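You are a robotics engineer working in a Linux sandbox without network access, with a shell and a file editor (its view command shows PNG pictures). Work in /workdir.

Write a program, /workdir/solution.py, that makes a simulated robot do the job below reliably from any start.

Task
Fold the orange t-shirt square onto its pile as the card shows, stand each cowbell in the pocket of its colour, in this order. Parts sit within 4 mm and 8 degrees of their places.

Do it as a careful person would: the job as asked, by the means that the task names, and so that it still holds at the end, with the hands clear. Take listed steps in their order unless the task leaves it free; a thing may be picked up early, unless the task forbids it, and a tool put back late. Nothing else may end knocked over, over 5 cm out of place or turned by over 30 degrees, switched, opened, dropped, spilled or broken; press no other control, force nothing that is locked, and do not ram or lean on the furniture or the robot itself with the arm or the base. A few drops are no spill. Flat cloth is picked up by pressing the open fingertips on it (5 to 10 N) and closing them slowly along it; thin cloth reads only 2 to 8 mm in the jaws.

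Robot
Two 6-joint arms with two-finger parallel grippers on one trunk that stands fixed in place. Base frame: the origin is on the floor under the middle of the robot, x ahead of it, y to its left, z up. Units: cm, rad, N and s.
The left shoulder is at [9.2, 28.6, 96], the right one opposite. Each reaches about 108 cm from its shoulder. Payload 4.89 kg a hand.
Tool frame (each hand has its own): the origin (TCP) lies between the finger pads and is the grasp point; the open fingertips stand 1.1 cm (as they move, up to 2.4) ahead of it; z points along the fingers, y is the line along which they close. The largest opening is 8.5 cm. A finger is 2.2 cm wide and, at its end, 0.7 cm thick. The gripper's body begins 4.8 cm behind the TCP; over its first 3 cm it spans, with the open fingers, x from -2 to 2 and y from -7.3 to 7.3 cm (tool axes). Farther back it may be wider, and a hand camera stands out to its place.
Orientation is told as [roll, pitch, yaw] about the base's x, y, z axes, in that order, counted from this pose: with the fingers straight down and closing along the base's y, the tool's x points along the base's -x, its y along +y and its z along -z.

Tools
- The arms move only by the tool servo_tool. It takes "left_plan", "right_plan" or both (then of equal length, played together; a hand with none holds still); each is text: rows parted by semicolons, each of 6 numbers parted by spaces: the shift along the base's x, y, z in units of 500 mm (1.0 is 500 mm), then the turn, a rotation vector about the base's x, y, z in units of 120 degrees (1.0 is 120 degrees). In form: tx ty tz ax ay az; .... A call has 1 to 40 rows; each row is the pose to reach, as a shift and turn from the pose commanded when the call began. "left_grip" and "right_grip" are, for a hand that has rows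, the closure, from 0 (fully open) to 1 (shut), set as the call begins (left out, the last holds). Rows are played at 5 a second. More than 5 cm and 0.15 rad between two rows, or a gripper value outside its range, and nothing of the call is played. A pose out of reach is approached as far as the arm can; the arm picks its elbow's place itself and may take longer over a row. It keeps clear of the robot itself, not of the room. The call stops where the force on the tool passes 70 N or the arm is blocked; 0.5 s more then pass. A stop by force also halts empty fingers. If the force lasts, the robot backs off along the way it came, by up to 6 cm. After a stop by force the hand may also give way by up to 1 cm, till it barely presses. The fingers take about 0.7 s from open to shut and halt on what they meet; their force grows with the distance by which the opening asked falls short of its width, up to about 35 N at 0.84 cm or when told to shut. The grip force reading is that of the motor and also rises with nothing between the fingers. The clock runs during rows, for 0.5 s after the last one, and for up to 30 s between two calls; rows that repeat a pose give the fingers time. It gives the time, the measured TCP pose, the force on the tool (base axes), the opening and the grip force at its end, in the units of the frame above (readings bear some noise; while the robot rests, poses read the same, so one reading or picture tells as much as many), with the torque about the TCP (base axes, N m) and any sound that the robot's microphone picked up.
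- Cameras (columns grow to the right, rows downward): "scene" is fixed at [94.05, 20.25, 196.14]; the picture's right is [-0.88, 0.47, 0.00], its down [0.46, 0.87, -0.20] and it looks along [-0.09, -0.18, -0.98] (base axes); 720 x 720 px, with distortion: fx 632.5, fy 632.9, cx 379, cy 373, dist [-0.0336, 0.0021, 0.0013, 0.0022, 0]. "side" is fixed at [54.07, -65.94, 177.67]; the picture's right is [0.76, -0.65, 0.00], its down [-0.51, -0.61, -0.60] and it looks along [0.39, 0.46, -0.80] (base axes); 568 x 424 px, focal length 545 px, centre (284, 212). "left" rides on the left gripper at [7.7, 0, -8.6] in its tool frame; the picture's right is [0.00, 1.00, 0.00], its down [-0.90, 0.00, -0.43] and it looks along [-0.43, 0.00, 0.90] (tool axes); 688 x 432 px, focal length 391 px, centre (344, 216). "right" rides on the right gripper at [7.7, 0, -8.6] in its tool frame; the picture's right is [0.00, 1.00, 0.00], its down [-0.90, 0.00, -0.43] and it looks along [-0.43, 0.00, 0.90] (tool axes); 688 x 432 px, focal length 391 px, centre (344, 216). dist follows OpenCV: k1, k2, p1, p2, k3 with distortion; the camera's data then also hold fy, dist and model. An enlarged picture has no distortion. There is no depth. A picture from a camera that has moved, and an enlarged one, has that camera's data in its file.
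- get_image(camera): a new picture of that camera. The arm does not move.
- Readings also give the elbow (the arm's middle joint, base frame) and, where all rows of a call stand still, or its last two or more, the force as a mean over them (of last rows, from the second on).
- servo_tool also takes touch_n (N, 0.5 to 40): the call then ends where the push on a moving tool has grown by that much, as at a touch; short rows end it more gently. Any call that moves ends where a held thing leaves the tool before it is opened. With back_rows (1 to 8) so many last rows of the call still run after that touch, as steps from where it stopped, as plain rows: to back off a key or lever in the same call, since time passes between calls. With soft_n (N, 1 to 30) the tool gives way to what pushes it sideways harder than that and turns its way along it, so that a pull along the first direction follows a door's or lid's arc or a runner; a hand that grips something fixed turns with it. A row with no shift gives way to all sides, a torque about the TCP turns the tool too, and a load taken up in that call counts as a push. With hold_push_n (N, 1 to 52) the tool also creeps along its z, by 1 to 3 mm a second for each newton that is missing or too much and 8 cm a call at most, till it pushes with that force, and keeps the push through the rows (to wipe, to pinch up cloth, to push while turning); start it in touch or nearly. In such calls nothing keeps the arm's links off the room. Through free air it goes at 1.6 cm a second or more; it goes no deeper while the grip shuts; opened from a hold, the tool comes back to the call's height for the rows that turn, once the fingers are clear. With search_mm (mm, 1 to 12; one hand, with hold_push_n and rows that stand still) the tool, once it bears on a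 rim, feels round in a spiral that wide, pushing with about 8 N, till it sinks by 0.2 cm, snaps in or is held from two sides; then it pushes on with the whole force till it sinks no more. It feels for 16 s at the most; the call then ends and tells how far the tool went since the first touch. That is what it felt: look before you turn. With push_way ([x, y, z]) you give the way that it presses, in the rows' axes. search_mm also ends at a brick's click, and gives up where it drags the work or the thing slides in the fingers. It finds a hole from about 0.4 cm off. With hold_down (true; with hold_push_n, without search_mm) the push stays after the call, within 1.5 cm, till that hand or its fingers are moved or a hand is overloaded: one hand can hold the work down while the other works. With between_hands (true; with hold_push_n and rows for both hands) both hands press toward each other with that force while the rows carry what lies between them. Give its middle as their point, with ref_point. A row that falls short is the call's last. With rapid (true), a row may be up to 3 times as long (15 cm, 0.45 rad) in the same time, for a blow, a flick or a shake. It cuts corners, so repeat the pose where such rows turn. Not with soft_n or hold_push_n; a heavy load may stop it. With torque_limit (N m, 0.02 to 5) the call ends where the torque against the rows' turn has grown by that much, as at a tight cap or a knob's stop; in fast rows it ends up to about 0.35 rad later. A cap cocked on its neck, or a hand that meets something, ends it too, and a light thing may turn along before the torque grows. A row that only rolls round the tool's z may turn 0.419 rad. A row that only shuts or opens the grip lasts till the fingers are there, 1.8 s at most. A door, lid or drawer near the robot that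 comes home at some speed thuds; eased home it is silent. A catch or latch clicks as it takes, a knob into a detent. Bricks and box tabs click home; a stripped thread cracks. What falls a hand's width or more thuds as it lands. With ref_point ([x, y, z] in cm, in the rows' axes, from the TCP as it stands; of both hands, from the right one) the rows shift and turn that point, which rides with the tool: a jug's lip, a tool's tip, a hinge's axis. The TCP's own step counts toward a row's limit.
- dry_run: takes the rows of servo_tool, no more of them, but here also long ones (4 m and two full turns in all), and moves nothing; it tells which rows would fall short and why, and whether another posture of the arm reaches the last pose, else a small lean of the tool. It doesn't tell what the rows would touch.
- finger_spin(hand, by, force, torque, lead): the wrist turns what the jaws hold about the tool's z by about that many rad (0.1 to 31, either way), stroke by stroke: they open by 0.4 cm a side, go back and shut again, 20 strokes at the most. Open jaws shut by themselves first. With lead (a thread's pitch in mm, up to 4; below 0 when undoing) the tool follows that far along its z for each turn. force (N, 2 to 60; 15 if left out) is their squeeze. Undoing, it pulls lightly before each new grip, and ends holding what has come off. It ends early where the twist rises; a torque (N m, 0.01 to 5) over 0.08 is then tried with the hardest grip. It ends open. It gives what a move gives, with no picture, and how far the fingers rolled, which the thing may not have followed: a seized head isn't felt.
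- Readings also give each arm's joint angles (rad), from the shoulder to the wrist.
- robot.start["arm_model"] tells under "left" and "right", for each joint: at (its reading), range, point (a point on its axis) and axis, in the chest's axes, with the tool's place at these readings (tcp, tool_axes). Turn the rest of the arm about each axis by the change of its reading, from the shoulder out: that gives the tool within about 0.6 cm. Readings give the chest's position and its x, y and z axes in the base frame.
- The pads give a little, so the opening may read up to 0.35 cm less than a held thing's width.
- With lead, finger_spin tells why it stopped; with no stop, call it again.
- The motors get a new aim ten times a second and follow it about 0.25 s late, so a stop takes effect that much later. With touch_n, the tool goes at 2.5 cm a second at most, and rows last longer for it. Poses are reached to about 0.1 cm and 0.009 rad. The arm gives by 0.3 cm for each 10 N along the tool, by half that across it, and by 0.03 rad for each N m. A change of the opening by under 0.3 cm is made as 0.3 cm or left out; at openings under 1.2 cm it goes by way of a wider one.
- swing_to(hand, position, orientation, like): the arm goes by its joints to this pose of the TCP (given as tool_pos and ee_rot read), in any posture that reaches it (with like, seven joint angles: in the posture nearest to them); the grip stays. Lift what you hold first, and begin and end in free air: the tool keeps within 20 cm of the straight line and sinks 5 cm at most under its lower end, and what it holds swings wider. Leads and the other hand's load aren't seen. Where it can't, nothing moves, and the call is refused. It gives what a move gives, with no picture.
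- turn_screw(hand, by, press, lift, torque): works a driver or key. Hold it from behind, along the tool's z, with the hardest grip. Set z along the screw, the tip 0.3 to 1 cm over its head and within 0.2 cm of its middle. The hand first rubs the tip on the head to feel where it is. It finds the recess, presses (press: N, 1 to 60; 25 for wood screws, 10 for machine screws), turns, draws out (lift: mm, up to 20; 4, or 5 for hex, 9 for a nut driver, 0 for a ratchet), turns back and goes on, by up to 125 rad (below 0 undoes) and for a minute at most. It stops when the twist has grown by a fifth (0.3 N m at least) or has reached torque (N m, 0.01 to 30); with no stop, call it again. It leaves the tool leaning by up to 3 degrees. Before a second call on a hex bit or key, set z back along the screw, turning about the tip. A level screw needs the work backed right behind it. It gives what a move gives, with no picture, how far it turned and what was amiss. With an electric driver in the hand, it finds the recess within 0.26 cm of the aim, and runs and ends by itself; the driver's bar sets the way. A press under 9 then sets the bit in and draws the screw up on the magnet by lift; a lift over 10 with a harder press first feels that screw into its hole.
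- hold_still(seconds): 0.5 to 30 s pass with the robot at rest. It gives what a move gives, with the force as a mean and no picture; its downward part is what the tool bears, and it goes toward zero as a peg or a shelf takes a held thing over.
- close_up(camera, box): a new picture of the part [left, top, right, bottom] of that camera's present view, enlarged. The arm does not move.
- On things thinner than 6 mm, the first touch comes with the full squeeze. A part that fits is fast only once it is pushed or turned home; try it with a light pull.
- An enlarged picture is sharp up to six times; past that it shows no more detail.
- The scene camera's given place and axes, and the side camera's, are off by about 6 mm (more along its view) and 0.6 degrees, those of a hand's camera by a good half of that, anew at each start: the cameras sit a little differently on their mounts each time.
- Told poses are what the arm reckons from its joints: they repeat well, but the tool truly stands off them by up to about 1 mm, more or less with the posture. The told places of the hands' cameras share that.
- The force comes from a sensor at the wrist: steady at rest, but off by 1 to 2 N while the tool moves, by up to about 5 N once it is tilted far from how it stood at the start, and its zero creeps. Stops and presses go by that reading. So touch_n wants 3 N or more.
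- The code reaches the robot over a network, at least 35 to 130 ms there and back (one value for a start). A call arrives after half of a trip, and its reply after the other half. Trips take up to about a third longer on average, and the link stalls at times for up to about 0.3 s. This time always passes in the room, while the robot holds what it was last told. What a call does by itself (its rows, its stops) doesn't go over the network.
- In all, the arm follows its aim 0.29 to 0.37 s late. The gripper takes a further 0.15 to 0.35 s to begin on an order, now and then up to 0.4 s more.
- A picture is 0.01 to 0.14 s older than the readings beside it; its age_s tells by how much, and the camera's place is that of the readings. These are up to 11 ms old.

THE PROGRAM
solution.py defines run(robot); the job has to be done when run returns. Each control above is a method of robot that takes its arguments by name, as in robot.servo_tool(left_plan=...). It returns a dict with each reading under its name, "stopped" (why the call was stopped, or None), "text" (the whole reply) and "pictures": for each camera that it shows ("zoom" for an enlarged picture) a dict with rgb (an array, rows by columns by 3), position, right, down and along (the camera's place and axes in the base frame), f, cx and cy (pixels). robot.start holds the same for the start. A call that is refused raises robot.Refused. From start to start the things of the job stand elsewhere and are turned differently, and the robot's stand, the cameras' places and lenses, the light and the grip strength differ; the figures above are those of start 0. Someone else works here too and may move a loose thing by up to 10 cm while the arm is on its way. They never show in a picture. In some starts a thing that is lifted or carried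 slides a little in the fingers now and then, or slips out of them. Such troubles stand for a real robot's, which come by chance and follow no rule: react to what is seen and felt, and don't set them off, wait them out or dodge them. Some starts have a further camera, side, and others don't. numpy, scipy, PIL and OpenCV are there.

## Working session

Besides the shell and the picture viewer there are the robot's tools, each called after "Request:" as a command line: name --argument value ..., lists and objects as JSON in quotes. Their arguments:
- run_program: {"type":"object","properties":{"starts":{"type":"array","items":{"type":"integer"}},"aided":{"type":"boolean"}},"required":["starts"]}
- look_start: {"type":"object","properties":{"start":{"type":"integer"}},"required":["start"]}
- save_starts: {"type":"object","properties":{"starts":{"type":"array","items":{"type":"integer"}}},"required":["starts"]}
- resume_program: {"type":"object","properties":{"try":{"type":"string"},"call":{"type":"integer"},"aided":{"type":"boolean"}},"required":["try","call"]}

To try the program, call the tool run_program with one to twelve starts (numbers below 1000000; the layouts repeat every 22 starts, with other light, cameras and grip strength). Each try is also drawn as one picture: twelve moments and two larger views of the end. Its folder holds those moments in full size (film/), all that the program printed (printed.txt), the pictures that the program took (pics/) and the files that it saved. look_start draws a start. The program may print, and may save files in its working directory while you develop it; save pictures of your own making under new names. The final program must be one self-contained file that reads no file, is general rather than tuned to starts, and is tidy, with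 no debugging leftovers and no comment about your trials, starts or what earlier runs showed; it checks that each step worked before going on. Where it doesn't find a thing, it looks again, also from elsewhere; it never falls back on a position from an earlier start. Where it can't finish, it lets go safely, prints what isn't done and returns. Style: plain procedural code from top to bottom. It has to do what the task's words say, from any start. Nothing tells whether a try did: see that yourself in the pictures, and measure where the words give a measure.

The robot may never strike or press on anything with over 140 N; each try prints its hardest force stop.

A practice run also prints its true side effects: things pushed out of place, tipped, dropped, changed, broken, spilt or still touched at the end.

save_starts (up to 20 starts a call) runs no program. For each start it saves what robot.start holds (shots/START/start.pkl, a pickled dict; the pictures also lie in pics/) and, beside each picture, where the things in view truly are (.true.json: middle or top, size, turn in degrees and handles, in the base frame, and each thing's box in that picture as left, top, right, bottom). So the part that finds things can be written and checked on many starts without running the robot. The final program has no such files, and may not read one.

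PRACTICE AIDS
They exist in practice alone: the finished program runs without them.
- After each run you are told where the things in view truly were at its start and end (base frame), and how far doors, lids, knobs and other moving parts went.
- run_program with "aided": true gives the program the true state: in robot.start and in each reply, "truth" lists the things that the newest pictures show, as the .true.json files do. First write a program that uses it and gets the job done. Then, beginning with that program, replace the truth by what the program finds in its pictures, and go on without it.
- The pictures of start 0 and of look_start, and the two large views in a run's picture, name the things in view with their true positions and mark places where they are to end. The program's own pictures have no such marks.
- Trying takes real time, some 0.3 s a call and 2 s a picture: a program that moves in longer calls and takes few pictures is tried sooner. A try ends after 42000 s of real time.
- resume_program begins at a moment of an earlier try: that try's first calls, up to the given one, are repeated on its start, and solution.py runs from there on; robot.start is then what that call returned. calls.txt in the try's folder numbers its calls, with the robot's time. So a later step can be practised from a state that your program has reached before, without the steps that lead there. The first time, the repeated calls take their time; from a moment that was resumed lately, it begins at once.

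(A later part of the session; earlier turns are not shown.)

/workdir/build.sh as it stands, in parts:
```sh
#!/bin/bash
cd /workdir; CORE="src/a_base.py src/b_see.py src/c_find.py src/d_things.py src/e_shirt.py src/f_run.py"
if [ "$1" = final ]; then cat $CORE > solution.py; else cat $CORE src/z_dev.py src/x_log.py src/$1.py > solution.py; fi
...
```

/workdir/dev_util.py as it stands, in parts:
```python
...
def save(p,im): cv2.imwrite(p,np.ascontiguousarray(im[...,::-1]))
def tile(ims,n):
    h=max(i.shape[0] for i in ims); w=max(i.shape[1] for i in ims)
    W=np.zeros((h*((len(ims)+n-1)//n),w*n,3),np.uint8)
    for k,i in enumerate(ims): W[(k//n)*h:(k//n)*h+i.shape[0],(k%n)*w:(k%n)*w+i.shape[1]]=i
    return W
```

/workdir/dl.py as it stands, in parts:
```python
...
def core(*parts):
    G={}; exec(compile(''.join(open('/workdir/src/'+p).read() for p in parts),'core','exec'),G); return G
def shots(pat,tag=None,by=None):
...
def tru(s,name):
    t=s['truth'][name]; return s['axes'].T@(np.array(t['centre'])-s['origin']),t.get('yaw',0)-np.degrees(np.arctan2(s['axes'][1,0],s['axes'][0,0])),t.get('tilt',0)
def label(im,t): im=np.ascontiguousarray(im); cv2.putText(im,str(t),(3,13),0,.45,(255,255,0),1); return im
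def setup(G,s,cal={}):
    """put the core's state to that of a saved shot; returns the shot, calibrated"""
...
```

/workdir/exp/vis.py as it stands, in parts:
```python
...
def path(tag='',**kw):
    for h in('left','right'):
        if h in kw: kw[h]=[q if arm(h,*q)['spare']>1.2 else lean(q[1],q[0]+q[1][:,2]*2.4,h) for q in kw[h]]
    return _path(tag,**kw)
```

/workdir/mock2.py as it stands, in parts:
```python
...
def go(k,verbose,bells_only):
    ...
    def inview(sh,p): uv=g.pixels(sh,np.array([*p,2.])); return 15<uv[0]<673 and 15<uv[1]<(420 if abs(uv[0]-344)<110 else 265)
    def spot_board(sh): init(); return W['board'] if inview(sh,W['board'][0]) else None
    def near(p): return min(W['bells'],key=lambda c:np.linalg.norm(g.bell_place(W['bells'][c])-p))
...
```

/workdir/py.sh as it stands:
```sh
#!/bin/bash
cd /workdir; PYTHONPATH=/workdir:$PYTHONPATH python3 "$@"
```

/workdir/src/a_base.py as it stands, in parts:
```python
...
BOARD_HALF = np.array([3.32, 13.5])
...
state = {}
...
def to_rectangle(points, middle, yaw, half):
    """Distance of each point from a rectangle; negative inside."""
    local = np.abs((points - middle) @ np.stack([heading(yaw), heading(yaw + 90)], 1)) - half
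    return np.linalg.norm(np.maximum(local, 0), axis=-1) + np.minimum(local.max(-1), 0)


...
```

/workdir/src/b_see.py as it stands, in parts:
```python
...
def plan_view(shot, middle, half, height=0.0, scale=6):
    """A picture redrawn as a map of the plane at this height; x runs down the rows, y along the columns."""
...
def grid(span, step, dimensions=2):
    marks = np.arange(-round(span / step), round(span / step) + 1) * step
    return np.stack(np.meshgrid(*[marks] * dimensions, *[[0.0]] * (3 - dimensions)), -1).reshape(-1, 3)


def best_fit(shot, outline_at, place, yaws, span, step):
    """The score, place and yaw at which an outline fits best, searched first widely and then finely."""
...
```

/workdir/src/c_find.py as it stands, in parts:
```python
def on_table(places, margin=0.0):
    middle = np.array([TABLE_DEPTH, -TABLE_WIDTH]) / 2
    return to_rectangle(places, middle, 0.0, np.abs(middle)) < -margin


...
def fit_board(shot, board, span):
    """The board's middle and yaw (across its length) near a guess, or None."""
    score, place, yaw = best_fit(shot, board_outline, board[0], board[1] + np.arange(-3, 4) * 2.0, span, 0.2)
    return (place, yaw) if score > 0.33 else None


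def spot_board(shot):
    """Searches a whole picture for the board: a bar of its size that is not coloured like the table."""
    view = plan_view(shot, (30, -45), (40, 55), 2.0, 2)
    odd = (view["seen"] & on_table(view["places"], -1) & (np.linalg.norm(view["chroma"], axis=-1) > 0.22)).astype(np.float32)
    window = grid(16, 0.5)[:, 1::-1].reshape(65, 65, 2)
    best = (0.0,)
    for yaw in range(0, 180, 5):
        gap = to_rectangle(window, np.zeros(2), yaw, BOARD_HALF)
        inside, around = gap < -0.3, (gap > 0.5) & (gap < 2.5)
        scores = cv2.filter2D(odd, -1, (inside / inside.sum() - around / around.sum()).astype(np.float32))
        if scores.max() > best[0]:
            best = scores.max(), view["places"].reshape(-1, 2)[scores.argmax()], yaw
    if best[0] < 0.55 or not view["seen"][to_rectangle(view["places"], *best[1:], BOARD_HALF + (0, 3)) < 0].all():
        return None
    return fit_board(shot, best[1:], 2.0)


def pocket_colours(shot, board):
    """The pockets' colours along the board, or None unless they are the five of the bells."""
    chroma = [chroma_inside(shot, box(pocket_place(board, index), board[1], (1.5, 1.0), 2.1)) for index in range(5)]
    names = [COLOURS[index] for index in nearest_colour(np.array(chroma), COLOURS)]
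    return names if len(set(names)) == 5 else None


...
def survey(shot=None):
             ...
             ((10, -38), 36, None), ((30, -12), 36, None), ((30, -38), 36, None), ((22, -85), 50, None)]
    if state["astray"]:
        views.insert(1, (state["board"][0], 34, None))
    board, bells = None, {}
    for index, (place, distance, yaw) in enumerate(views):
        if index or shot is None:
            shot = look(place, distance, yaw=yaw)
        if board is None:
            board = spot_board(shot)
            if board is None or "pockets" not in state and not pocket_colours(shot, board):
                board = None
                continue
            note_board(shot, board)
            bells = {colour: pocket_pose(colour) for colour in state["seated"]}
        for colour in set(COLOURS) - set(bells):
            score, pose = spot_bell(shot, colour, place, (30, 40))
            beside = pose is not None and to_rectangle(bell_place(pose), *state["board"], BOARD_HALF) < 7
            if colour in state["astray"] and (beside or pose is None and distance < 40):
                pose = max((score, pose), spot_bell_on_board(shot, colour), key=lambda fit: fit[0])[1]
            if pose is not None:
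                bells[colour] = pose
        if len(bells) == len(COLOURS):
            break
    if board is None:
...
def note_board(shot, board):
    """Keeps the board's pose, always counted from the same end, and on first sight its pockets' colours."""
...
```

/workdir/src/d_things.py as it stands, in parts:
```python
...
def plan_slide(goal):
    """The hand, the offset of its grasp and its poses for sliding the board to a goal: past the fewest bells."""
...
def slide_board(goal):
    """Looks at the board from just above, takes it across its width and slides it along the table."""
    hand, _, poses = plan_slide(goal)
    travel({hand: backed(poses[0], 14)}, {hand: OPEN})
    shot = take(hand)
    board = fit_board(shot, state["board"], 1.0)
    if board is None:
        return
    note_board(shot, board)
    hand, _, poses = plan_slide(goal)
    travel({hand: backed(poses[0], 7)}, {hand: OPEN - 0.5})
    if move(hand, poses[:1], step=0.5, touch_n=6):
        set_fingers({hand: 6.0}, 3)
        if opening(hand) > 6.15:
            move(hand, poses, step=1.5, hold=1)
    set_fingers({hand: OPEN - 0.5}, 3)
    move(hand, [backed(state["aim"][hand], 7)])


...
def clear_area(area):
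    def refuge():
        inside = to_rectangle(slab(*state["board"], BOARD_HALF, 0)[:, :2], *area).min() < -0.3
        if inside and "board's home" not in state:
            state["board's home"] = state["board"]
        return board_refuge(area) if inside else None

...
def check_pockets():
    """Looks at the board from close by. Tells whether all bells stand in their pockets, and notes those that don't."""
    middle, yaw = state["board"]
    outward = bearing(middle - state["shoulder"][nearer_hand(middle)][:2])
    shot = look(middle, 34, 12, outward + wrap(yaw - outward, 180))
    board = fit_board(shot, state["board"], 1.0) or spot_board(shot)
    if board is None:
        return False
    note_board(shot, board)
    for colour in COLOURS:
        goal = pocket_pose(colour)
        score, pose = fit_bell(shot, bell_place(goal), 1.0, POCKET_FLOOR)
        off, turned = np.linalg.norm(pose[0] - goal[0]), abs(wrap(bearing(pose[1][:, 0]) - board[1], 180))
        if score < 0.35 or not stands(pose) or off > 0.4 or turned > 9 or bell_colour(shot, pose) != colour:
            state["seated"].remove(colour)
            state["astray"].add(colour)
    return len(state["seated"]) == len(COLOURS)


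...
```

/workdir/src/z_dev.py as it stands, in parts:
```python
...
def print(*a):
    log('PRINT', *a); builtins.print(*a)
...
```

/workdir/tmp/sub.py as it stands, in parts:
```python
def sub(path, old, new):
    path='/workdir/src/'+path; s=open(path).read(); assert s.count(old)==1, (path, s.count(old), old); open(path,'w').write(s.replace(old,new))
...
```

```bash
cd /workdir; cat mock.py | head -80
```

```text
import sys,os,pickle,numpy as np
from scipy.spatial.transform import Rotation as Rot
from dev_util import load
R0=np.diag([-1.,1,-1]); UP=np.array([0,0,1.])
K={'np':np,'S':{},'play':None}; exec(open('/workdir/exp/kin.py').read().split('def audit')[0],K)
class Mock:
    class Refused(Exception): pass
    def __init__(s,k,verbose=False):
        d,T=load(k); s.start=d; d['truth']=list(T.values()); s.t=0; s.issues=[]; s.n=0; s.T=T
        s.P={h:(np.array(d[h+'_tool_pos']),np.eye(3)) for h in('left','right')}; s.w={'left':8.5,'right':8.5}
    def rep(s,**k):
        r=dict(s.start); r['text']=''; r['time']=round(s.t,1); r.pop('truth'); r['stopped']=None; s.n+=1
        for h in s.P: r[h+'_tool_pos']=list(s.P[h][0]); r[h+'_ee_rot']=list(Rot.from_matrix(s.P[h][1]).as_euler('xyz')); r[h+'_gripper_width']=s.w[h]
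        r.update(k); return r
    def servo_tool(s,**k):
        Q={}; n=0
        for h in s.P:
            if h+'_plan' not in k: continue
            rows=np.array([[float(x) for x in r.split()] for r in k[h+'_plan'].split(';')]); assert len(rows)<=40 and n in(0,len(rows)); n=len(rows)
            p,R=s.P[h]; Q[h]=[(p+r[:3]*50,Rot.from_rotvec(r[3:]*np.radians(120)).as_matrix()@R) for r in rows]
            for a,b in zip([s.P[h]]+Q[h],Q[h]): assert np.linalg.norm(a[0]-b[0])<=5.0 and Rot.from_matrix(a[1]@b[1].T).magnitude()<=0.15,(np.linalg.norm(a[0]-b[0]),Rot.from_matrix(a[1]@b[1].T).magnitude())
            if h+'_grip' in k: s.w[h]=max(0.3,8.5*(1-k[h+'_grip']))
        A={h:[(p,R@R0) for p,R in Q.get(h,[s.P[h]]*n)] for h in s.P}; out=[]
        for h in Q:
            C=[K['capsules'](h,*q) for q in A[h]]; sp=min(c[0]['spare'] for c in C); q6=max(abs(c[0]['q6']) for c in C); low=min(min(a[2],b[2])-r for _,c in C for a,b,r in c[:8]+c[9:])-74
            if sp<0.4: out.append('%s spare %.1f'%(h,sp))
            if q6>3.0: out.append('%s q6 %.2f'%(h,q6))
            if low<0.8: out.append('%s low %.1f'%(h,low))
            if min(c[0]['sn'] for c in C)<.4: out.append(h+' singular')
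            near=min(np.hypot(*q[0][:2]) for q in A[h])
            if near<33: out.append('%s trunk %.0f'%(h,near))
            s.P[h]=Q[h][-1]
        cl=min(K['clear'](l,r) for l,r in zip(A['left'],A['right']))
        if cl<2.5: out.append('clear %.1f'%cl)
        if out:
            f=sys._getframe(2); names=[]
            while f and len(names)<4:
                if f.f_code.co_name not in('call','play','move','wrapped'): names.append('%s:%d'%(f.f_code.co_name,f.f_lineno))
                f=f.f_back
            s.issues.append('%03d %s %s'%(s.n+1,'<'.join(names),out))
        s.t+=n*.2+.6
        return s.rep()
    def get_image(s,camera):
        c=dict(s.start['pictures'][camera])
        if camera in s.P:
            p,R=s.P[camera]; R=R@R0; c.update(position=p+R@[7.7,0,-8.6],right=R@[0,1.,0],down=R@[-.903,0,-.43],along=R@[-.43,0,.903])
        return s.rep(pictures={camera:c})
    def close_up(s,camera,box): return s.rep(pictures={'zoom':s.start['pictures'][camera]})
    def hold_still(s,seconds): s.t+=seconds; return s.rep()
if __name__=='__main__':
    for k in map(int,sys.argv[1:]):
        os.environ['MOCK']='1'; d=f'/workdir/tmp/mock_start{k}'; os.makedirs(d,exist_ok=True); os.chdir(d)
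        if os.path.exists('log.txt'): os.remove('log.txt')
        G={}; exec(compile(open('/workdir/solution.py').read(),'/workdir/solution.py','exec'),G); m=Mock(k); G['run'](m); print('== start',k,'time %.0f'%m.t,'calls',m.n)
        for i in m.issues: print('   ',i)
        t=open('log.txt').read()
        if 'Traceback' in t: print(t[t.index('Traceback'):][-900:])
```

```bash
cd /workdir && cat > tmp/bd.py <<'E'
import sys; sys.path.insert(0,'/workdir')
from dl import *
G=core('a_base.py','b_see.py','c_find.py'); g=type('g',(),G); st=G['state']
ims=[]
for pat in sys.argv[1:]:
  for s in shots(pat,by='survey'):
    sh=setup(G,s)
    view = g.plan_view(sh, (30, -45), (40, 55), 2.0, 2)
    odd = (view["seen"] & g.on_table(view["places"], -1) & (np.linalg.norm(view["chroma"], axis=-1) > 0.22)).astype(np.float32)
    window = g.grid(16, 0.5)[:, 1::-1].reshape(65, 65, 2)
    best=(0.,)
    for yaw in range(0, 180, 5):
        gap = g.to_rectangle(window, np.zeros(2), yaw, g.BOARD_HALF)
        inside, around = gap < -0.3, (gap > 0.5) & (gap < 2.5)
        scores = cv2.filter2D(odd, -1, (inside / inside.sum() - around / around.sum()).astype(np.float32))
        if scores.max() > best[0]: best = scores.max(), view["places"].reshape(-1, 2)[scores.argmax()], yaw
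    seen=view["seen"][g.to_rectangle(view["places"], *best[1:], g.BOARD_HALF + (0, 3)) < 0].mean()
    sc=g.best_fit(sh, g.board_outline, best[1], best[2] + np.arange(-3, 4) * 2.0, 2.0, 0.2)
    t=tru(s,'prize board') if 'prize board' in s['truth'] else None
    print(s['start'],s['n'],sh['camera'],'best %.2f'%best[0],best[1:], 'seen %.2f'%seen,'fit %.2f'%sc[0],np.round(sc[1],1),round(sc[2]),'true',t and (np.round(t[0],1),round(t[1])),g.pocket_colours(sh,sc[1:]))
    ims.append(label(cv2.resize(sh['rgb'],(458,288)),'%d %d'%(s['start'],s['n'])))
save('/workdir/tmp/a.jpg',tile(ims[:20],4))
E
./py.sh tmp/bd.py 018_start1638* 
```

```text
1638 2 left best 0.71 (array([19. , -1.5]), 85) seen 0.91 fit 0.18 [18.2 -0.3] 89 true (array([ 33.3, -37.9,   1.2]), -156) None
1638 4 left best 0.96 (array([ 33., -36.]), 25) seen 0.99 fit 0.72 [ 33.  -36.4] 25 true (array([ 33.3, -36.5,   1.2]), -156) ['blue', 'green', 'red', 'silver', 'gold']
1638 6 right best 0.70 (array([ 32., -37.]), 30) seen 0.81 fit 0.59 [ 32.7 -36.4] 25 true (array([ 33.3, -36.5,   1.2]), -156) ['blue', 'green', 'red', 'silver', 'gold']
1638 8 left best 0.65 (array([ 30. , -31.5]), 20) seen 0.79 fit 0.48 [ 30.2 -31.3] 24 true (array([ 33.3, -36.5,   1.2]), -156) None
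1638 10 left best 0.53 (array([ 21. , -61.5]), 10) seen 0.82 fit 0.08 [ 19.6 -61.6] 13 true (array([ 33.3, -36.5,   1.2]), -156) None
1638 12 left best 0.95 (array([ 32.5, -36. ]), 25) seen 0.98 fit 0.74 [ 33.  -36.4] 25 true (array([ 33.3, -36.5,   1.2]), -156) ['blue', 'green', 'red', 'silver', 'gold']
1638 14 left best 0.95 (array([ 33. , -36.5]), 25) seen 0.99 fit 0.72 [ 33.1 -36.4] 25 true (array([ 33.3, -36.5,   1.2]), -156) ['blue', 'green', 'red', 'silver', 'gold']
1638 16 right best 0.55 (array([ 38., -83.]), 5) seen 1.00 fit 0.15 [ 38.2 -84. ] 1 true (array([ 33.3, -36.5,   1.2]), -156) None
```

View /workdir/tmp/a.jpg

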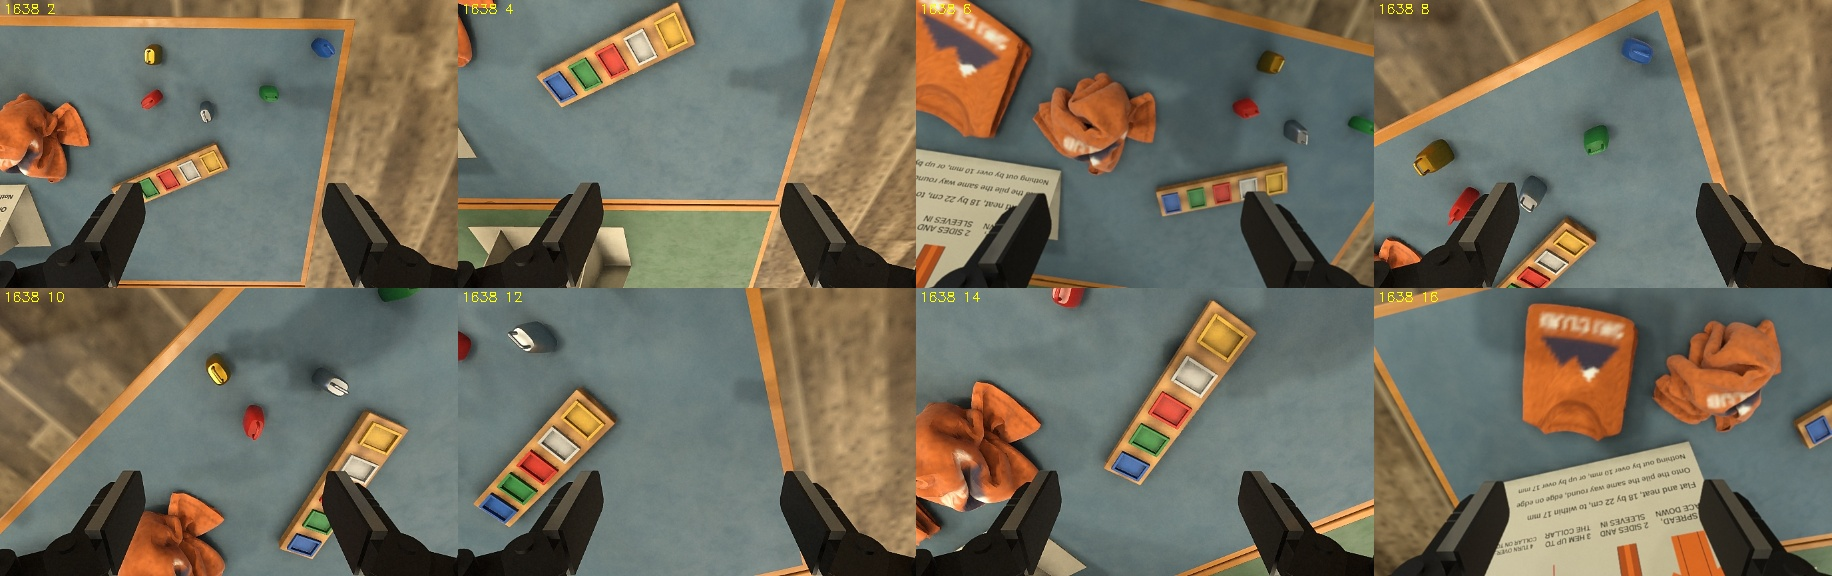

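```bash
cd /workdir && ./py.sh tmp/bd.py 018_start1630* 
```

```text
1630 2 left best 0.94 (array([ 14., -27.]), 5) seen 1.00 fit 0.67 [ 14.1 -27. ] 4 true (array([ 14.2, -27. ,   1.2]), 4) ['gold', 'silver', 'red', 'green', 'blue']
1630 4 right best 0.56 (array([ 13.5, -88.5]), 95) seen 0.87 fit 0.15 [ 15.6 -88.3] 93 true (array([ 13.3, -28.9,   1.2]), 4) None
1630 16 left best 0.95 (array([ 13., -29.]), 5) seen 1.00 fit 0.68 [ 13.2 -28.8] 4 true (array([ 13.3, -28.9,   1.2]), 4) ['gold', 'silver', 'red', 'green', 'blue']
1630 28 left best 0.95 (array([ 13., -29.]), 5) seen 1.00 fit 0.67 [ 13.1 -28.9] 4 true (array([ 13.3, -28.9,   1.2]), 4) ['gold', 'silver', 'red', 'green', 'blue']
1630 39 left best 0.83 (array([ 13.5, -17. ]), 80) seen 1.00 fit 0.69 [ 14.3 -16.9] 81 true (array([ 14.3, -16.9,   1.2]), 82) ['gold', 'silver', 'red', 'green', 'blue']
1630 41 left best 0.54 (array([45.5, -1. ]), 85) seen 0.90 fit 0.17 [45.3  0.8] 89 true (array([ 14.3, -16.9,   1.2]), 82) None
1630 43 right best 0.74 (array([ 15.5, -17.5]), 85) seen 0.71 fit 0.67 [ 14.4 -16.5] 81 true (array([ 14.3, -16.9,   1.2]), 82) None
1630 45 left best 0.81 (array([ 13. , -16.5]), 80) seen 1.00 fit 0.71 [ 14.2 -16.9] 81 true (array([ 14.3, -16.9,   1.2]), 82) ['gold', 'silver', 'red', 'green', 'blue']
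1630 47 left best 0.80 (array([ 21., -18.]), 85) seen 0.88 fit 0.55 [ 19.8 -17.7] 81 true (array([ 14.3, -16.9,   1.2]), 82) None
1630 49 left best 0.45 (array([ 19.5, -17.5]), 85) seen 0.60 fit 0.49 [ 19.5 -17.5] 81 true (array([ 14.3, -16.9,   1.2]), 82) None
1630 51 left best 0.71 (array([ 21.5, -64.5]), 35) seen 0.98 fit 0.10 [ 23.5 -65.3] 37 true (array([ 14.3, -16.9,   1.2]), 82) None
1630 53 right best 0.54 (array([   7.5, -100. ]), 0) seen 1.00 fit 0.11 [   5.8 -100.4] 8 true (array([ 14.3, -16.9,   1.2]), 82) None
```

View /workdir/tmp/a.jpg

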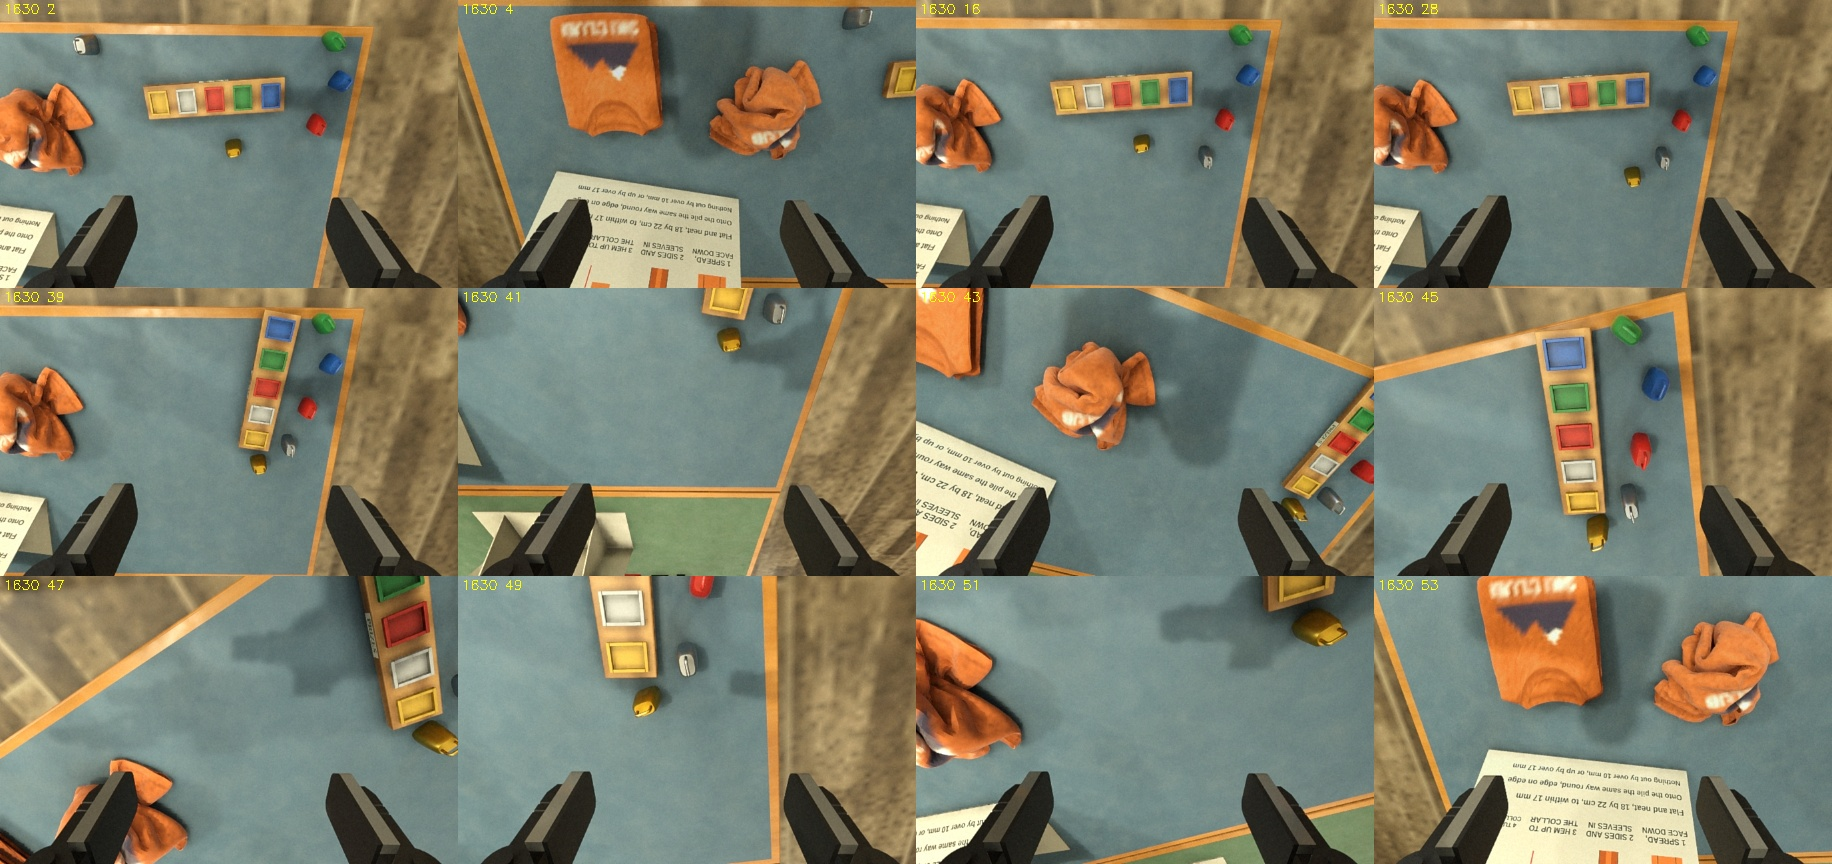

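```bash
cd /workdir && cp -r src old/src_018 && PYTHONPATH=tmp python3 - <<'E'
from sub import *
sub('src/c_find.py','''    """Searches a whole picture for the board: a bar of its size that is not coloured like the table."""''','''    """Searches a picture for the board, a bar that is not coloured like the table. Also tells whether both its ends show."""''')
sub('src/c_find.py','''    if best[0] < 0.55 or not view["seen"][to_rectangle(view["places"], *best[1:], BOARD_HALF + (0, 3)) < 0].all():
        return None
    return fit_board(shot, best[1:], 2.0)
''','''    board = fit_board(shot, best[1:], 2.0) if best[0] > 0.5 else None
    return board, board is not None and view["seen"][to_rectangle(view["places"], *board, BOARD_HALF + (0, 3)) < 0].mean() > 0.96
''')
sub('src/c_find.py','''            board = spot_board(shot)
            if board is None or "pockets" not in state and not pocket_colours(shot, board):
                board = None
                continue
''','''            board, whole = spot_board(shot)
            if not whole or "pockets" not in state and not pocket_colours(shot, board):
                if board is not None and index < 4:
                    views.insert(index + 1, (board[0], 44 + 3 * index, None))
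                board = None
                continue
''')
sub('src/d_things.py','''    board = fit_board(shot, state["board"], 1.0) or spot_board(shot)
''','''    board = fit_board(shot, state["board"], 1.0)
''')
sub('src/d_things.py','''    note_board(shot, board)
    hand, _, poses = plan_slide(goal)
''','''    note_board(shot, board)
    state.setdefault("board's home", state["board"])
    hand, _, poses = plan_slide(goal)
''')
sub('src/d_things.py','''        if inside and "board's home" not in state:
            state["board's home"] = state["board"]
''','')
sub('mock2.py',"return W['board'] if inview(sh,W['board'][0]) else None","return (W['board'],True) if inview(sh,W['board'][0]) else (None,False)")
E
cat tmp/sub.py; cat par.sh; ./par.sh $(seq 0 21) 2>&1 | cut -c1-330
```

```text
def sub(path, old, new):
    path='/workdir/src/'+path; s=open(path).read(); assert s.count(old)==1, (path, s.count(old), old); open(path,'w').write(s.replace(old,new))
def cut(path, start, end, new):
    path='/workdir/src/'+path; s=open(path).read(); i=s.index(start); j=s.index(end,i) if end else len(s); open(path,'w').write(s[:i]+new+s[j:])
#!/bin/bash
# parallel mock audit: ./par.sh [flags] -- layouts
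cd /workdir; F=(); while [[ "$1" == -* ]]; do F+=("$1"); shift; done
for k in "$@"; do echo $k; done | xargs -P $(nproc) -I{} sh -c "python3 mock2.py ${F[*]} {} > tmp/mock_{}.txt 2>&1"
for k in "$@"; do cat tmp/mock_$k.txt; done
== 0 sim 365 s, 331 calls, cpu 11: line -59.5 m1 front 2.6 re go board Pl15/r15 Pl32/r12 Pl0/r0>9,0 Pl38/r10>7,0 PILE[-4.0, 16.0] GRIPS strain 0.9 pile [15.0, -82.0] 14 l lean 36 cam 90 r lean 0 cam 90 Pl36/r8 PILE[4.0, -16.0] board go si re gr bl 
== 1 sim 393 s, 353 calls, cpu 10: line -52.8 m1 front 2.6 gr bl re board Pl15/r15 Pl32/r12 Pl0/r0 Pl38/r10>7,0 PILE[-4.0, 14.0] GRIPS strain 0.9 pile [15.0, -78.0] -8 l lean 36 cam 90 r lean 0 cam 90 Pl36/r8 PILE[4.0, -14.0] board go si re gr bl 
== 2 sim 368 s, 331 calls, cpu 11: line -47.9 m1 front 2.6 go si board Pl15/r15 Pl32/r12 Pl0/r0>9,0 Pl38/r10>7,0 PILE[-2.0, 23.0] GRIPS strain 0.9 pile [13.0, -71.0] -1 l lean 36 cam 90 r lean 0 cam 90 Pl36/r8 PILE[2.0, -23.0] board go si re gr bl 
== 3 sim 436 s, 373 calls, cpu 11: line -34.1 m-1 front 2.6 bl si re go board Pl15/r15>27,-30 Pr32/l12 Pr0/l0 Pr38/l10>7,0 PILE[-2.0, 30.0] GRIPS strain 1.6 pile [13.0, -68.0] -7 l lean 36 cam -90 r lean 0 cam -90 Pl36/r8 PILE[2.0, -30.0] board go si re gr bl 
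== 4 sim 369 s, 331 calls, cpu 8: line -53.0 m1 front 1.8 gr bl board Pl15/r15 Pl32>39,0/r12>29,0 Pl0>23,0/r0>29,-30 Pl38/r10>7,0 PILE[-9.0, 32.0] GRIPS strain 4.2 pile [12.0, -69.0] -2 l lean 36 cam 90 r lean -9 cam 90 Pl36/r12 PILE[9.0, -32.0] board go si re gr bl 
== 5 sim 315 s, 289 calls, cpu 6: line -58.3 m1 front 2.6 si re Pl15/r15 Pl32/r12 Pl0/r0 Pl10>7,0/r38 PILE[-1.0, 11.0] GRIPS strain 0.6 pile [14.0, -86.0] 9 l lean 23 cam 90 r lean 0 cam -90 Pl25/r8 PILE[1.0, -11.0] go si re gr bl 
== 6 sim 359 s, 329 calls, cpu 8: line -52.4 m1 front 2.6 re bl board Pl15/r15 Pl32/r12 Pl0/r0 Pl10/r38>44,0 PILE[-2.0, 11.0] GRIPS strain 0.9 pile [16.0, -81.0] 15 l lean 36 cam 90 r lean 0 cam 90 Pl36/r8 PILE[2.0, -11.0] board go si re gr bl 
== 7 sim 360 s, 331 calls, cpu 7: line -52.5 m1 front 2.6 bl re board Pl15/r15 Pl32/r12 Pl0/r0 Pl38/r10>7,0 PILE[-3.0, 24.0] GRIPS strain 0.9 pile [15.0, -71.0] -22 l lean 36 cam 90 r lean 0 cam 90 Pl36/r8 PILE[3.0, -24.0] board go si re gr bl 
== 8 sim 371 s, 329 calls, cpu 9: line -46.3 m1 front 2.6 re go board Pl15/r15 Pl32/r12 Pl0/r0 Pl38/r10>7,0 PILE[-6.0, 22.0] GRIPS strain 0.6 pile [15.0, -66.0] -32 l lean 12 cam 90 r lean 12 cam 90 Pl14/r14 PILE[6.0, -22.0] board go si re gr bl 
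== 9 sim 410 s, 375 calls, cpu 9: line -53.9 m1 front 1.8 bl gr re go board Pl15/r15 Pl32/r12>24,0 Pl0>12,0/r0>23,-30 Pl38/r10>7,0 PILE[-6.0, 30.0] GRIPS strain 3.2 pile [12.0, -70.0] 0 l lean 36 cam 90 r lean 0 cam 90 Pl36/r8 PILE[6.0, -30.0] board go si re gr bl 
== 10 sim 430 s, 375 calls, cpu 12: line -41.8 m1 front 2.6 re gr go si board Pl15>21,0/r15 Pl32/r12 Pl0/r0 Pl38/r10>7,0 PILE[-4.0, 28.0] GRIPS strain 0.9 pile [15.0, -61.0] -24 l lean 23 cam 90 r lean 12 cam 90 Pl25/r14 PILE[4.0, -28.0] board go si re gr bl 
== 11 sim 372 s, 331 calls, cpu 10: line -53.9 m1 front 2.6 bl re board Pl15/r15 Pl32/r12 Pl0/r0 Pl38/r10>7,0 PILE[-2.0, 24.0] GRIPS strain 0.9 pile [14.0, -79.0] -9 l lean 36 cam 90 r lean 0 cam 90 Pl36/r8 PILE[2.0, -24.0] board go si re gr bl 
== 12 sim 378 s, 327 calls, cpu 8: line -43.5 m1 front 2.6 re board Pl15/r15 Pl32/r12 Pl0/r0 Pl38/r10>7,0 PILE[-7.0, 32.0] GRIPS strain 0.9 pile [15.0, -62.0] -22 l lean 23 cam 90 r lean 12 cam 90 Pl25/r14 PILE[7.0, -32.0] board go si re gr bl 
== 13 sim 459 s, 406 calls, cpu 14: line -41.2 m-1 front 2.6 bl re gr go board Pl15/r15>10,0 Pr32/l12 Pr0/l0 Pr38/l10>7,0 PILE[-7.0, 12.0] GRIPS strain 8.2 pile [15.0, -78.0] 20 l lean 36 cam 90 r lean 0 cam 90 Pl36/r8 PILE[7.0, -12.0] board go si re gr bl 
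      139 move_through:261<draw_cloth:1292<spread_shirt:1401<w:40 ['left trunk 32']
== 14 sim 162 s, 159 calls, cpu 7: line -47.0 m-1 front 1.8 re go gr si bl board PRINT Stopped, because the shirt lies out of reach. Not done: folding the shirt onto its pile; putting the board back; standing the cowbells in their pockets. 
== 15 sim 338 s, 309 calls, cpu 8: line -54.4 m1 front 2.6 re board Pl15/r15 Pl32/r12 Pl0/r0 Pl38/r10>7,0 PILE[-4.0, 20.0] GRIPS strain 0.9 pile [14.0, -82.0] 0 l lean 36 cam 90 r lean 0 cam 90 Pl36/r8 PILE[4.0, -20.0] board go si re gr bl 
== 16 sim 168 s, 159 calls, cpu 8: line -29.4 m-1 front 1.8 go bl re gr si board PRINT Stopped, because the shirt lies out of reach. Not done: folding the shirt onto its pile; putting the board back; standing the cowbells in their pockets. 
== 17 sim 464 s, 395 calls, cpu 14: line -33.9 m-1 front 2.6 go bl si gr re board Pl15>27,0/r15>17,0 Pr32/l12 Pr0>12,0/l0 Pr38/l10>7,0 PILE[-8.0, 28.0] GRIPS strain 1.5 pile [12.0, -68.0] 0 l lean 23 cam -90 r lean 0 cam -90 Pl25/r8 PILE[8.0, -28.0] board go si re gr bl 
== 18 sim 366 s, 331 calls, cpu 9: line -49.7 m1 front 2.6 re gr board Pl15/r15 Pl32/r12 Pl0/r0 Pl38/r10>7,0 PILE[-5.0, 21.0] GRIPS strain 0.9 pile [14.0, -72.0] 0 l lean 36 cam 90 r lean 0 cam 90 Pl36/r8 PILE[5.0, -21.0] board go si re gr bl 
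== 19 sim 393 s, 349 calls, cpu 9: line -43.8 m1 front 1.8 bl re board Pl15/r15 Pl32/r12>24,0 Pl0>17,0/r0>23,-30 Pl38/r10>7,0 PILE[-2.0, 27.0] GRIPS strain 3.1 pile [16.0, -67.0] 29 l lean 36 cam 90 r lean 0 cam 90 Pl36/r8 PILE[2.0, -27.0] board go si re gr bl 
== 20 sim 416 s, 374 calls, cpu 9: line -47.0 m1 front 2.6 si bl go board Pl15/r15 Pl32/r12>18,0 Pl0/r0>9,0 Pl38/r10>7,0 PILE[-8.0, 23.0] GRIPS strain 0.9 pile [14.0, -66.0] -6 l lean 36 cam 90 r lean 0 cam 90 Pl36/r8 PILE[8.0, -23.0] board go si re gr bl 
== 21 sim 382 s, 331 calls, cpu 8: line -50.9 m1 front 2.6 gr go board Pl15/r15 Pl32/r12 Pl0/r0 Pl38/r10>7,0 PILE[-4.0, 18.0] GRIPS strain 0.9 pile [14.0, -73.0] 0 l lean 36 cam 90 r lean 0 cam 90 Pl36/r8 PILE[4.0, -18.0] board go si re gr bl Traceback (most recent call last):
  File "<stdin>", line 2, in <module>
  File "/workdir/tmp/sub.py", line 2, in sub
    path='/workdir/src/'+path; s=open(path).read(); assert s.count(old)==1, (path, s.count(old), old); open(path,'w').write(s.replace(old,new))
                                 ~~~~^^^^^^
FileNotFoundError: [Errno 2] No such file or directory: '/workdir/src/src/c_find.py'
```

```bash
cd /workdir && PYTHONPATH=tmp python3 - <<'E'
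from sub import *
sub('c_find.py','''    """Searches a whole picture for the board: a bar of its size that is not coloured like the table."""''','''    """Searches a picture for the board, a bar that is not coloured like the table. Also tells whether both its ends show."""''')
sub('c_find.py','''    if best[0] < 0.55 or not view["seen"][to_rectangle(view["places"], *best[1:], BOARD_HALF + (0, 3)) < 0].all():
        return None
    return fit_board(shot, best[1:], 2.0)
''','''    board = fit_board(shot, best[1:], 2.0) if best[0] > 0.5 else None
    return board, board is not None and view["seen"][to_rectangle(view["places"], *board, BOARD_HALF + (0, 3)) < 0].mean() > 0.96
''')
sub('c_find.py','''            board = spot_board(shot)
            if board is None or "pockets" not in state and not pocket_colours(shot, board):
                board = None
                continue
''','''            board, whole = spot_board(shot)
            if not whole or "pockets" not in state and not pocket_colours(shot, board):
                if board is not None and index < 4:
                    views.insert(index + 1, (board[0], 44 + 3 * index, None))
                board = None
                continue
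''')
sub('d_things.py','''    board = fit_board(shot, state["board"], 1.0) or spot_board(shot)
''','''    board = fit_board(shot, state["board"], 1.0)
''')
sub('d_things.py','''    note_board(shot, board)
    hand, _, poses = plan_slide(goal)
''','''    note_board(shot, board)
    state.setdefault("board's home", state["board"])
    hand, _, poses = plan_slide(goal)
''')
sub('d_things.py','''        if inside and "board's home" not in state:
            state["board's home"] = state["board"]
''','')
sub('../mock2.py',"return W['board'] if inview(sh,W['board'][0]) else None","return (W['board'],True) if inview(sh,W['board'][0]) else (None,False)")
E
grep -h HELD runs/01[4-8]*/log.txt | wc -l; for d in runs/01[4-8]*; do grep HELD $d/log.txt | awk -v d=$(basename $d) '{print d, $0}' ; done | python3 -c "
import sys,re
for l in sys.stdin:
    m=re.search(r'swing (\S+) true-exp (\[.*?\]) tilt (\S+)',l)
    if not m: continue
    v=eval(m.group(2).replace('nan','0'))
    if abs(float(m.group(1)))>5 or max(map(abs,v))>.45 or float(m.group(3))>5: print(l[:190].rstrip())
"; grep -n -B14 -A10 'HELD silver' runs/018_start1647*/log.txt | cut -c1-190 | head -60
```

```text
95
014_start1205 HELD blue fit-exp [0.66, 0.0, -0.04] swing 12.0 true-exp [0.13, 0.07, -0.02] tilt 11 true-fit [0.08, 0.07, -0.05] board true-fit [0.22, 0.24, -0.0]
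016_start1584 HELD blue fit-exp [0.43, 0.0, -0.07] swing 6.0 true-exp [-0.12, -0.05, -0.0] tilt 0 true-fit [-0.25, -0.05, 0.05] board true-fit [-0.12, -0.11, 0.0]
016_start1584 HELD blue fit-exp [1.88, 0.0, 0.39] swing 24.0 true-exp [0.02, -0.11, -0.09] tilt 5 true-fit [-0.78, -0.11, -1.0] board true-fit [-0.16, -0.18, 0.04]
016_start1584 HELD blue fit-exp [-0.86, -0.0, -0.04] swing -12.0 true-exp [-0.39, 0.01, -0.02] tilt 12 true-fit [-0.14, 0.01, -0.05] board true-fit [-0.14, -0.06, -0.0]
016_start1585 HELD gold fit-exp [0.0, -0.0, -0.5] swing -0.0 true-exp [0.06, -0.01, -0.47] tilt 0 true-fit [0.06, -0.01, 0.03] board true-fit [-0.02, 0.01, 0.0]
016_start1587 HELD gold fit-exp [-0.0, 0.0, -0.4] swing 0.0 true-exp [-0.01, 0.03, -0.51] tilt 0 true-fit [-0.01, 0.03, -0.11] board true-fit [-0.18, 0.39, -0.0]
016_start1589 HELD gold fit-exp [-0.0, -0.0, -0.45] swing -0.0 true-exp [-0.03, 0.11, -0.51] tilt 0 true-fit [-0.03, 0.11, -0.06] board true-fit [-0.07, 0.06, 0.0]
016_start1592 HELD gold fit-exp [0.09, -0.0, -0.45] swing 2.0 true-exp [0.11, 0.02, -0.58] tilt 0 true-fit [0.12, 0.02, -0.13] board true-fit [0.08, 0.01, -0.0]
016_start1602 HELD gold fit-exp [-0.05, -0.0, -0.6] swing 0.0 true-exp [-0.15, 0.03, -0.6] tilt 0 true-fit [-0.1, 0.03, -0.0] board true-fit [-0.2, 0.03, 0.05]
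016_start1604 HELD gold fit-exp [-0.06, -0.0, -0.25] swing 2.0 true-exp [0.01, 0.0, -0.6] tilt 1 true-fit [0.17, 0.0, -0.35] board true-fit [-0.07, -0.01, 0.0]
018_start1628 HELD red fit-exp [0.0, 0.0, 0.0] swing 0.0 true-exp [0.14, -0.07, 2.22] tilt 1 true-fit [0.14, -0.07, 2.22] board true-fit [-0.07, -0.06, 0.0]
018_start1647 HELD silver fit-exp [1.69, -0.0, -0.55] swing 24.0 true-exp [1.23, -0.08, 1.29] tilt 97 true-fit [0.72, -0.08, 1.59] board true-fit [-0.09, -0.07, 0.0]
263-244 set_fingers<let_go_of_bell<carry_bell t=544.0 real=5168   | l [9.0, -25.7, 10.6] F[0.1, 0.1, -0.1] w3.58 g0
264-245 let_go_of_bell<carry_bell<seat_bells t=545.3 real=5172   | l [9.0, -25.7, 17.1] F[0.2, 0.2, -0.4] w3.58 g0
265-CARRIED silver False {'into_pocket': True}
266-246 travel<look<survey t=548.9 real=5179   | l [7.2, -23.9, 41.8] F[0.1, 0.0, 0.0] w8.51 g0 | r [-18.4, -85.5, 28.3] F[1.0, -0.4, 0.1] w8.51 g0
267-248 travel<look<survey t=551.8 real=5186   | l [16.3, -26.6, 22.9] F[-0.1, 0.2, 0.3] w8.51 g0 | r [-18.4, -85.5, 28.3] F[1.0, -0.3, 0.1] w8.51 g0
268-250 travel<look<survey t=555.8 real=5196   | l [23.1, -24.0, 33.8] F[1.8, 0.2, -0.8] w8.51 g0 | r [-18.4, -85.5, 28.3] F[0.4, -0.1, 0.2] w8.51 g0
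269-252 travel<look<survey t=560.4 real=5208   | l [-18.9, 16.8, 28.3] F[0.4, 0.0, 0.1] w8.51 g0 | r [12.6, -57.3, 38.3] F[0.7, 0.0, -0.2] w8.51 g0
270-SURVEY board [17.53, -27.14] 178.32 gre[17.4, -32.5] gol[17.8, -16.3] blu[17.2, -37.9] red[17.5, -27.1] sil[5.3, -18.4] seated 4
271-254 travel<pick_bell<carry_bell t=564.4 real=5217   | l [5.3, -18.5, 11.0] F[0.1, 0.3, 0.3] w8.51 g0 | r [-18.5, -85.4, 28.3] F[0.8, -0.4, 0.2] w8.51 g0
272-256 pick_bell<carry_bell<seat_bells t=566.0 real=5223   | l [5.4, -17.3, 7.9] F[0.1, 0.1, 0.4] w4.51 g0
273-257 pick_bell<carry_bell<seat_bells t=569.3 real=5230   | l [5.4, -17.3, 1.9] F[-0.1, 0.3, 0.2] w4.51 g0
274-258 set_fingers<pick_bell<carry_bell t=571.4 real=5235   | l [5.4, -17.3, 1.7] F[0.0, 0.3, 0.4] w2.50 g42
275-PICK silver ('left', 0, 2.5, [17.7, -21.7])
276-259 carry_bell<seat_bells t=575.2 real=5247   | l [17.6, -21.7, 5.7] F[0.2, 0.0, 0.1] w2.50 g41
277:HELD silver fit-exp [1.69, -0.0, -0.55] swing 24.0 true-exp [1.23, -0.08, 1.29] tilt 97 true-fit [0.72, -0.08, 1.59] board true-fit [-0.09, -0.07, 0.0]
278-261 seat_held_bell<carry_bell<seat_bells t=577.1 real=5255   | l [18.5, -22.0, 5.0] F[2.0, -0.6, 2.9] w2.50 g42
279-262 lower_bell<seat_held_bell<carry_bell t=578.0 real=5257   | l [18.6, -22.0, 5.0] F[2.5, -0.5, 4.0] w2.50 g42
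280-263 lower_bell<seat_held_bell<carry_bell t=580.4 real=5265 STOP stopped in row 9 (left hand): the force on the too  | l [18.7, -21.9, 3.7] F[1.9, -0.2, 0.2] w2.50 g42
281-LOWER 0.13
282-264 set_fingers<let_go_of_bell<carry_bell t=581.8 real=5268   | l [18.6, -21.9, 3.8] F[1.9, -0.2, 0.3] w3.65 g0
283-265 let_go_of_bell<carry_bell<seat_bells t=583.5 real=5272   | l [16.5, -21.9, 17.1] F[2.1, -0.5, -0.6] w3.65 g0
284-CARRIED silver True {'into_pocket': True}
285-266 travel<look<check_pockets t=586.2 real=5277   | l [15.9, -27.3, 22.9] F[0.3, 0.1, -0.1] w8.51 g0 | r [-18.5, -85.5, 28.3] F[1.2, -0.2, 0.1] w8.51 g0
286-CHECK False ['blue', 'gold', 'green', 'red']
287-268 travel<look<survey t=588.9 real=5283   | l [7.1, -24.0, 41.7] F[0.1, -0.2, 0.1] w8.51 g0 | r [-18.5, -85.5, 28.3] F[0.7, -0.5, 0.2] w8.51 g0
```

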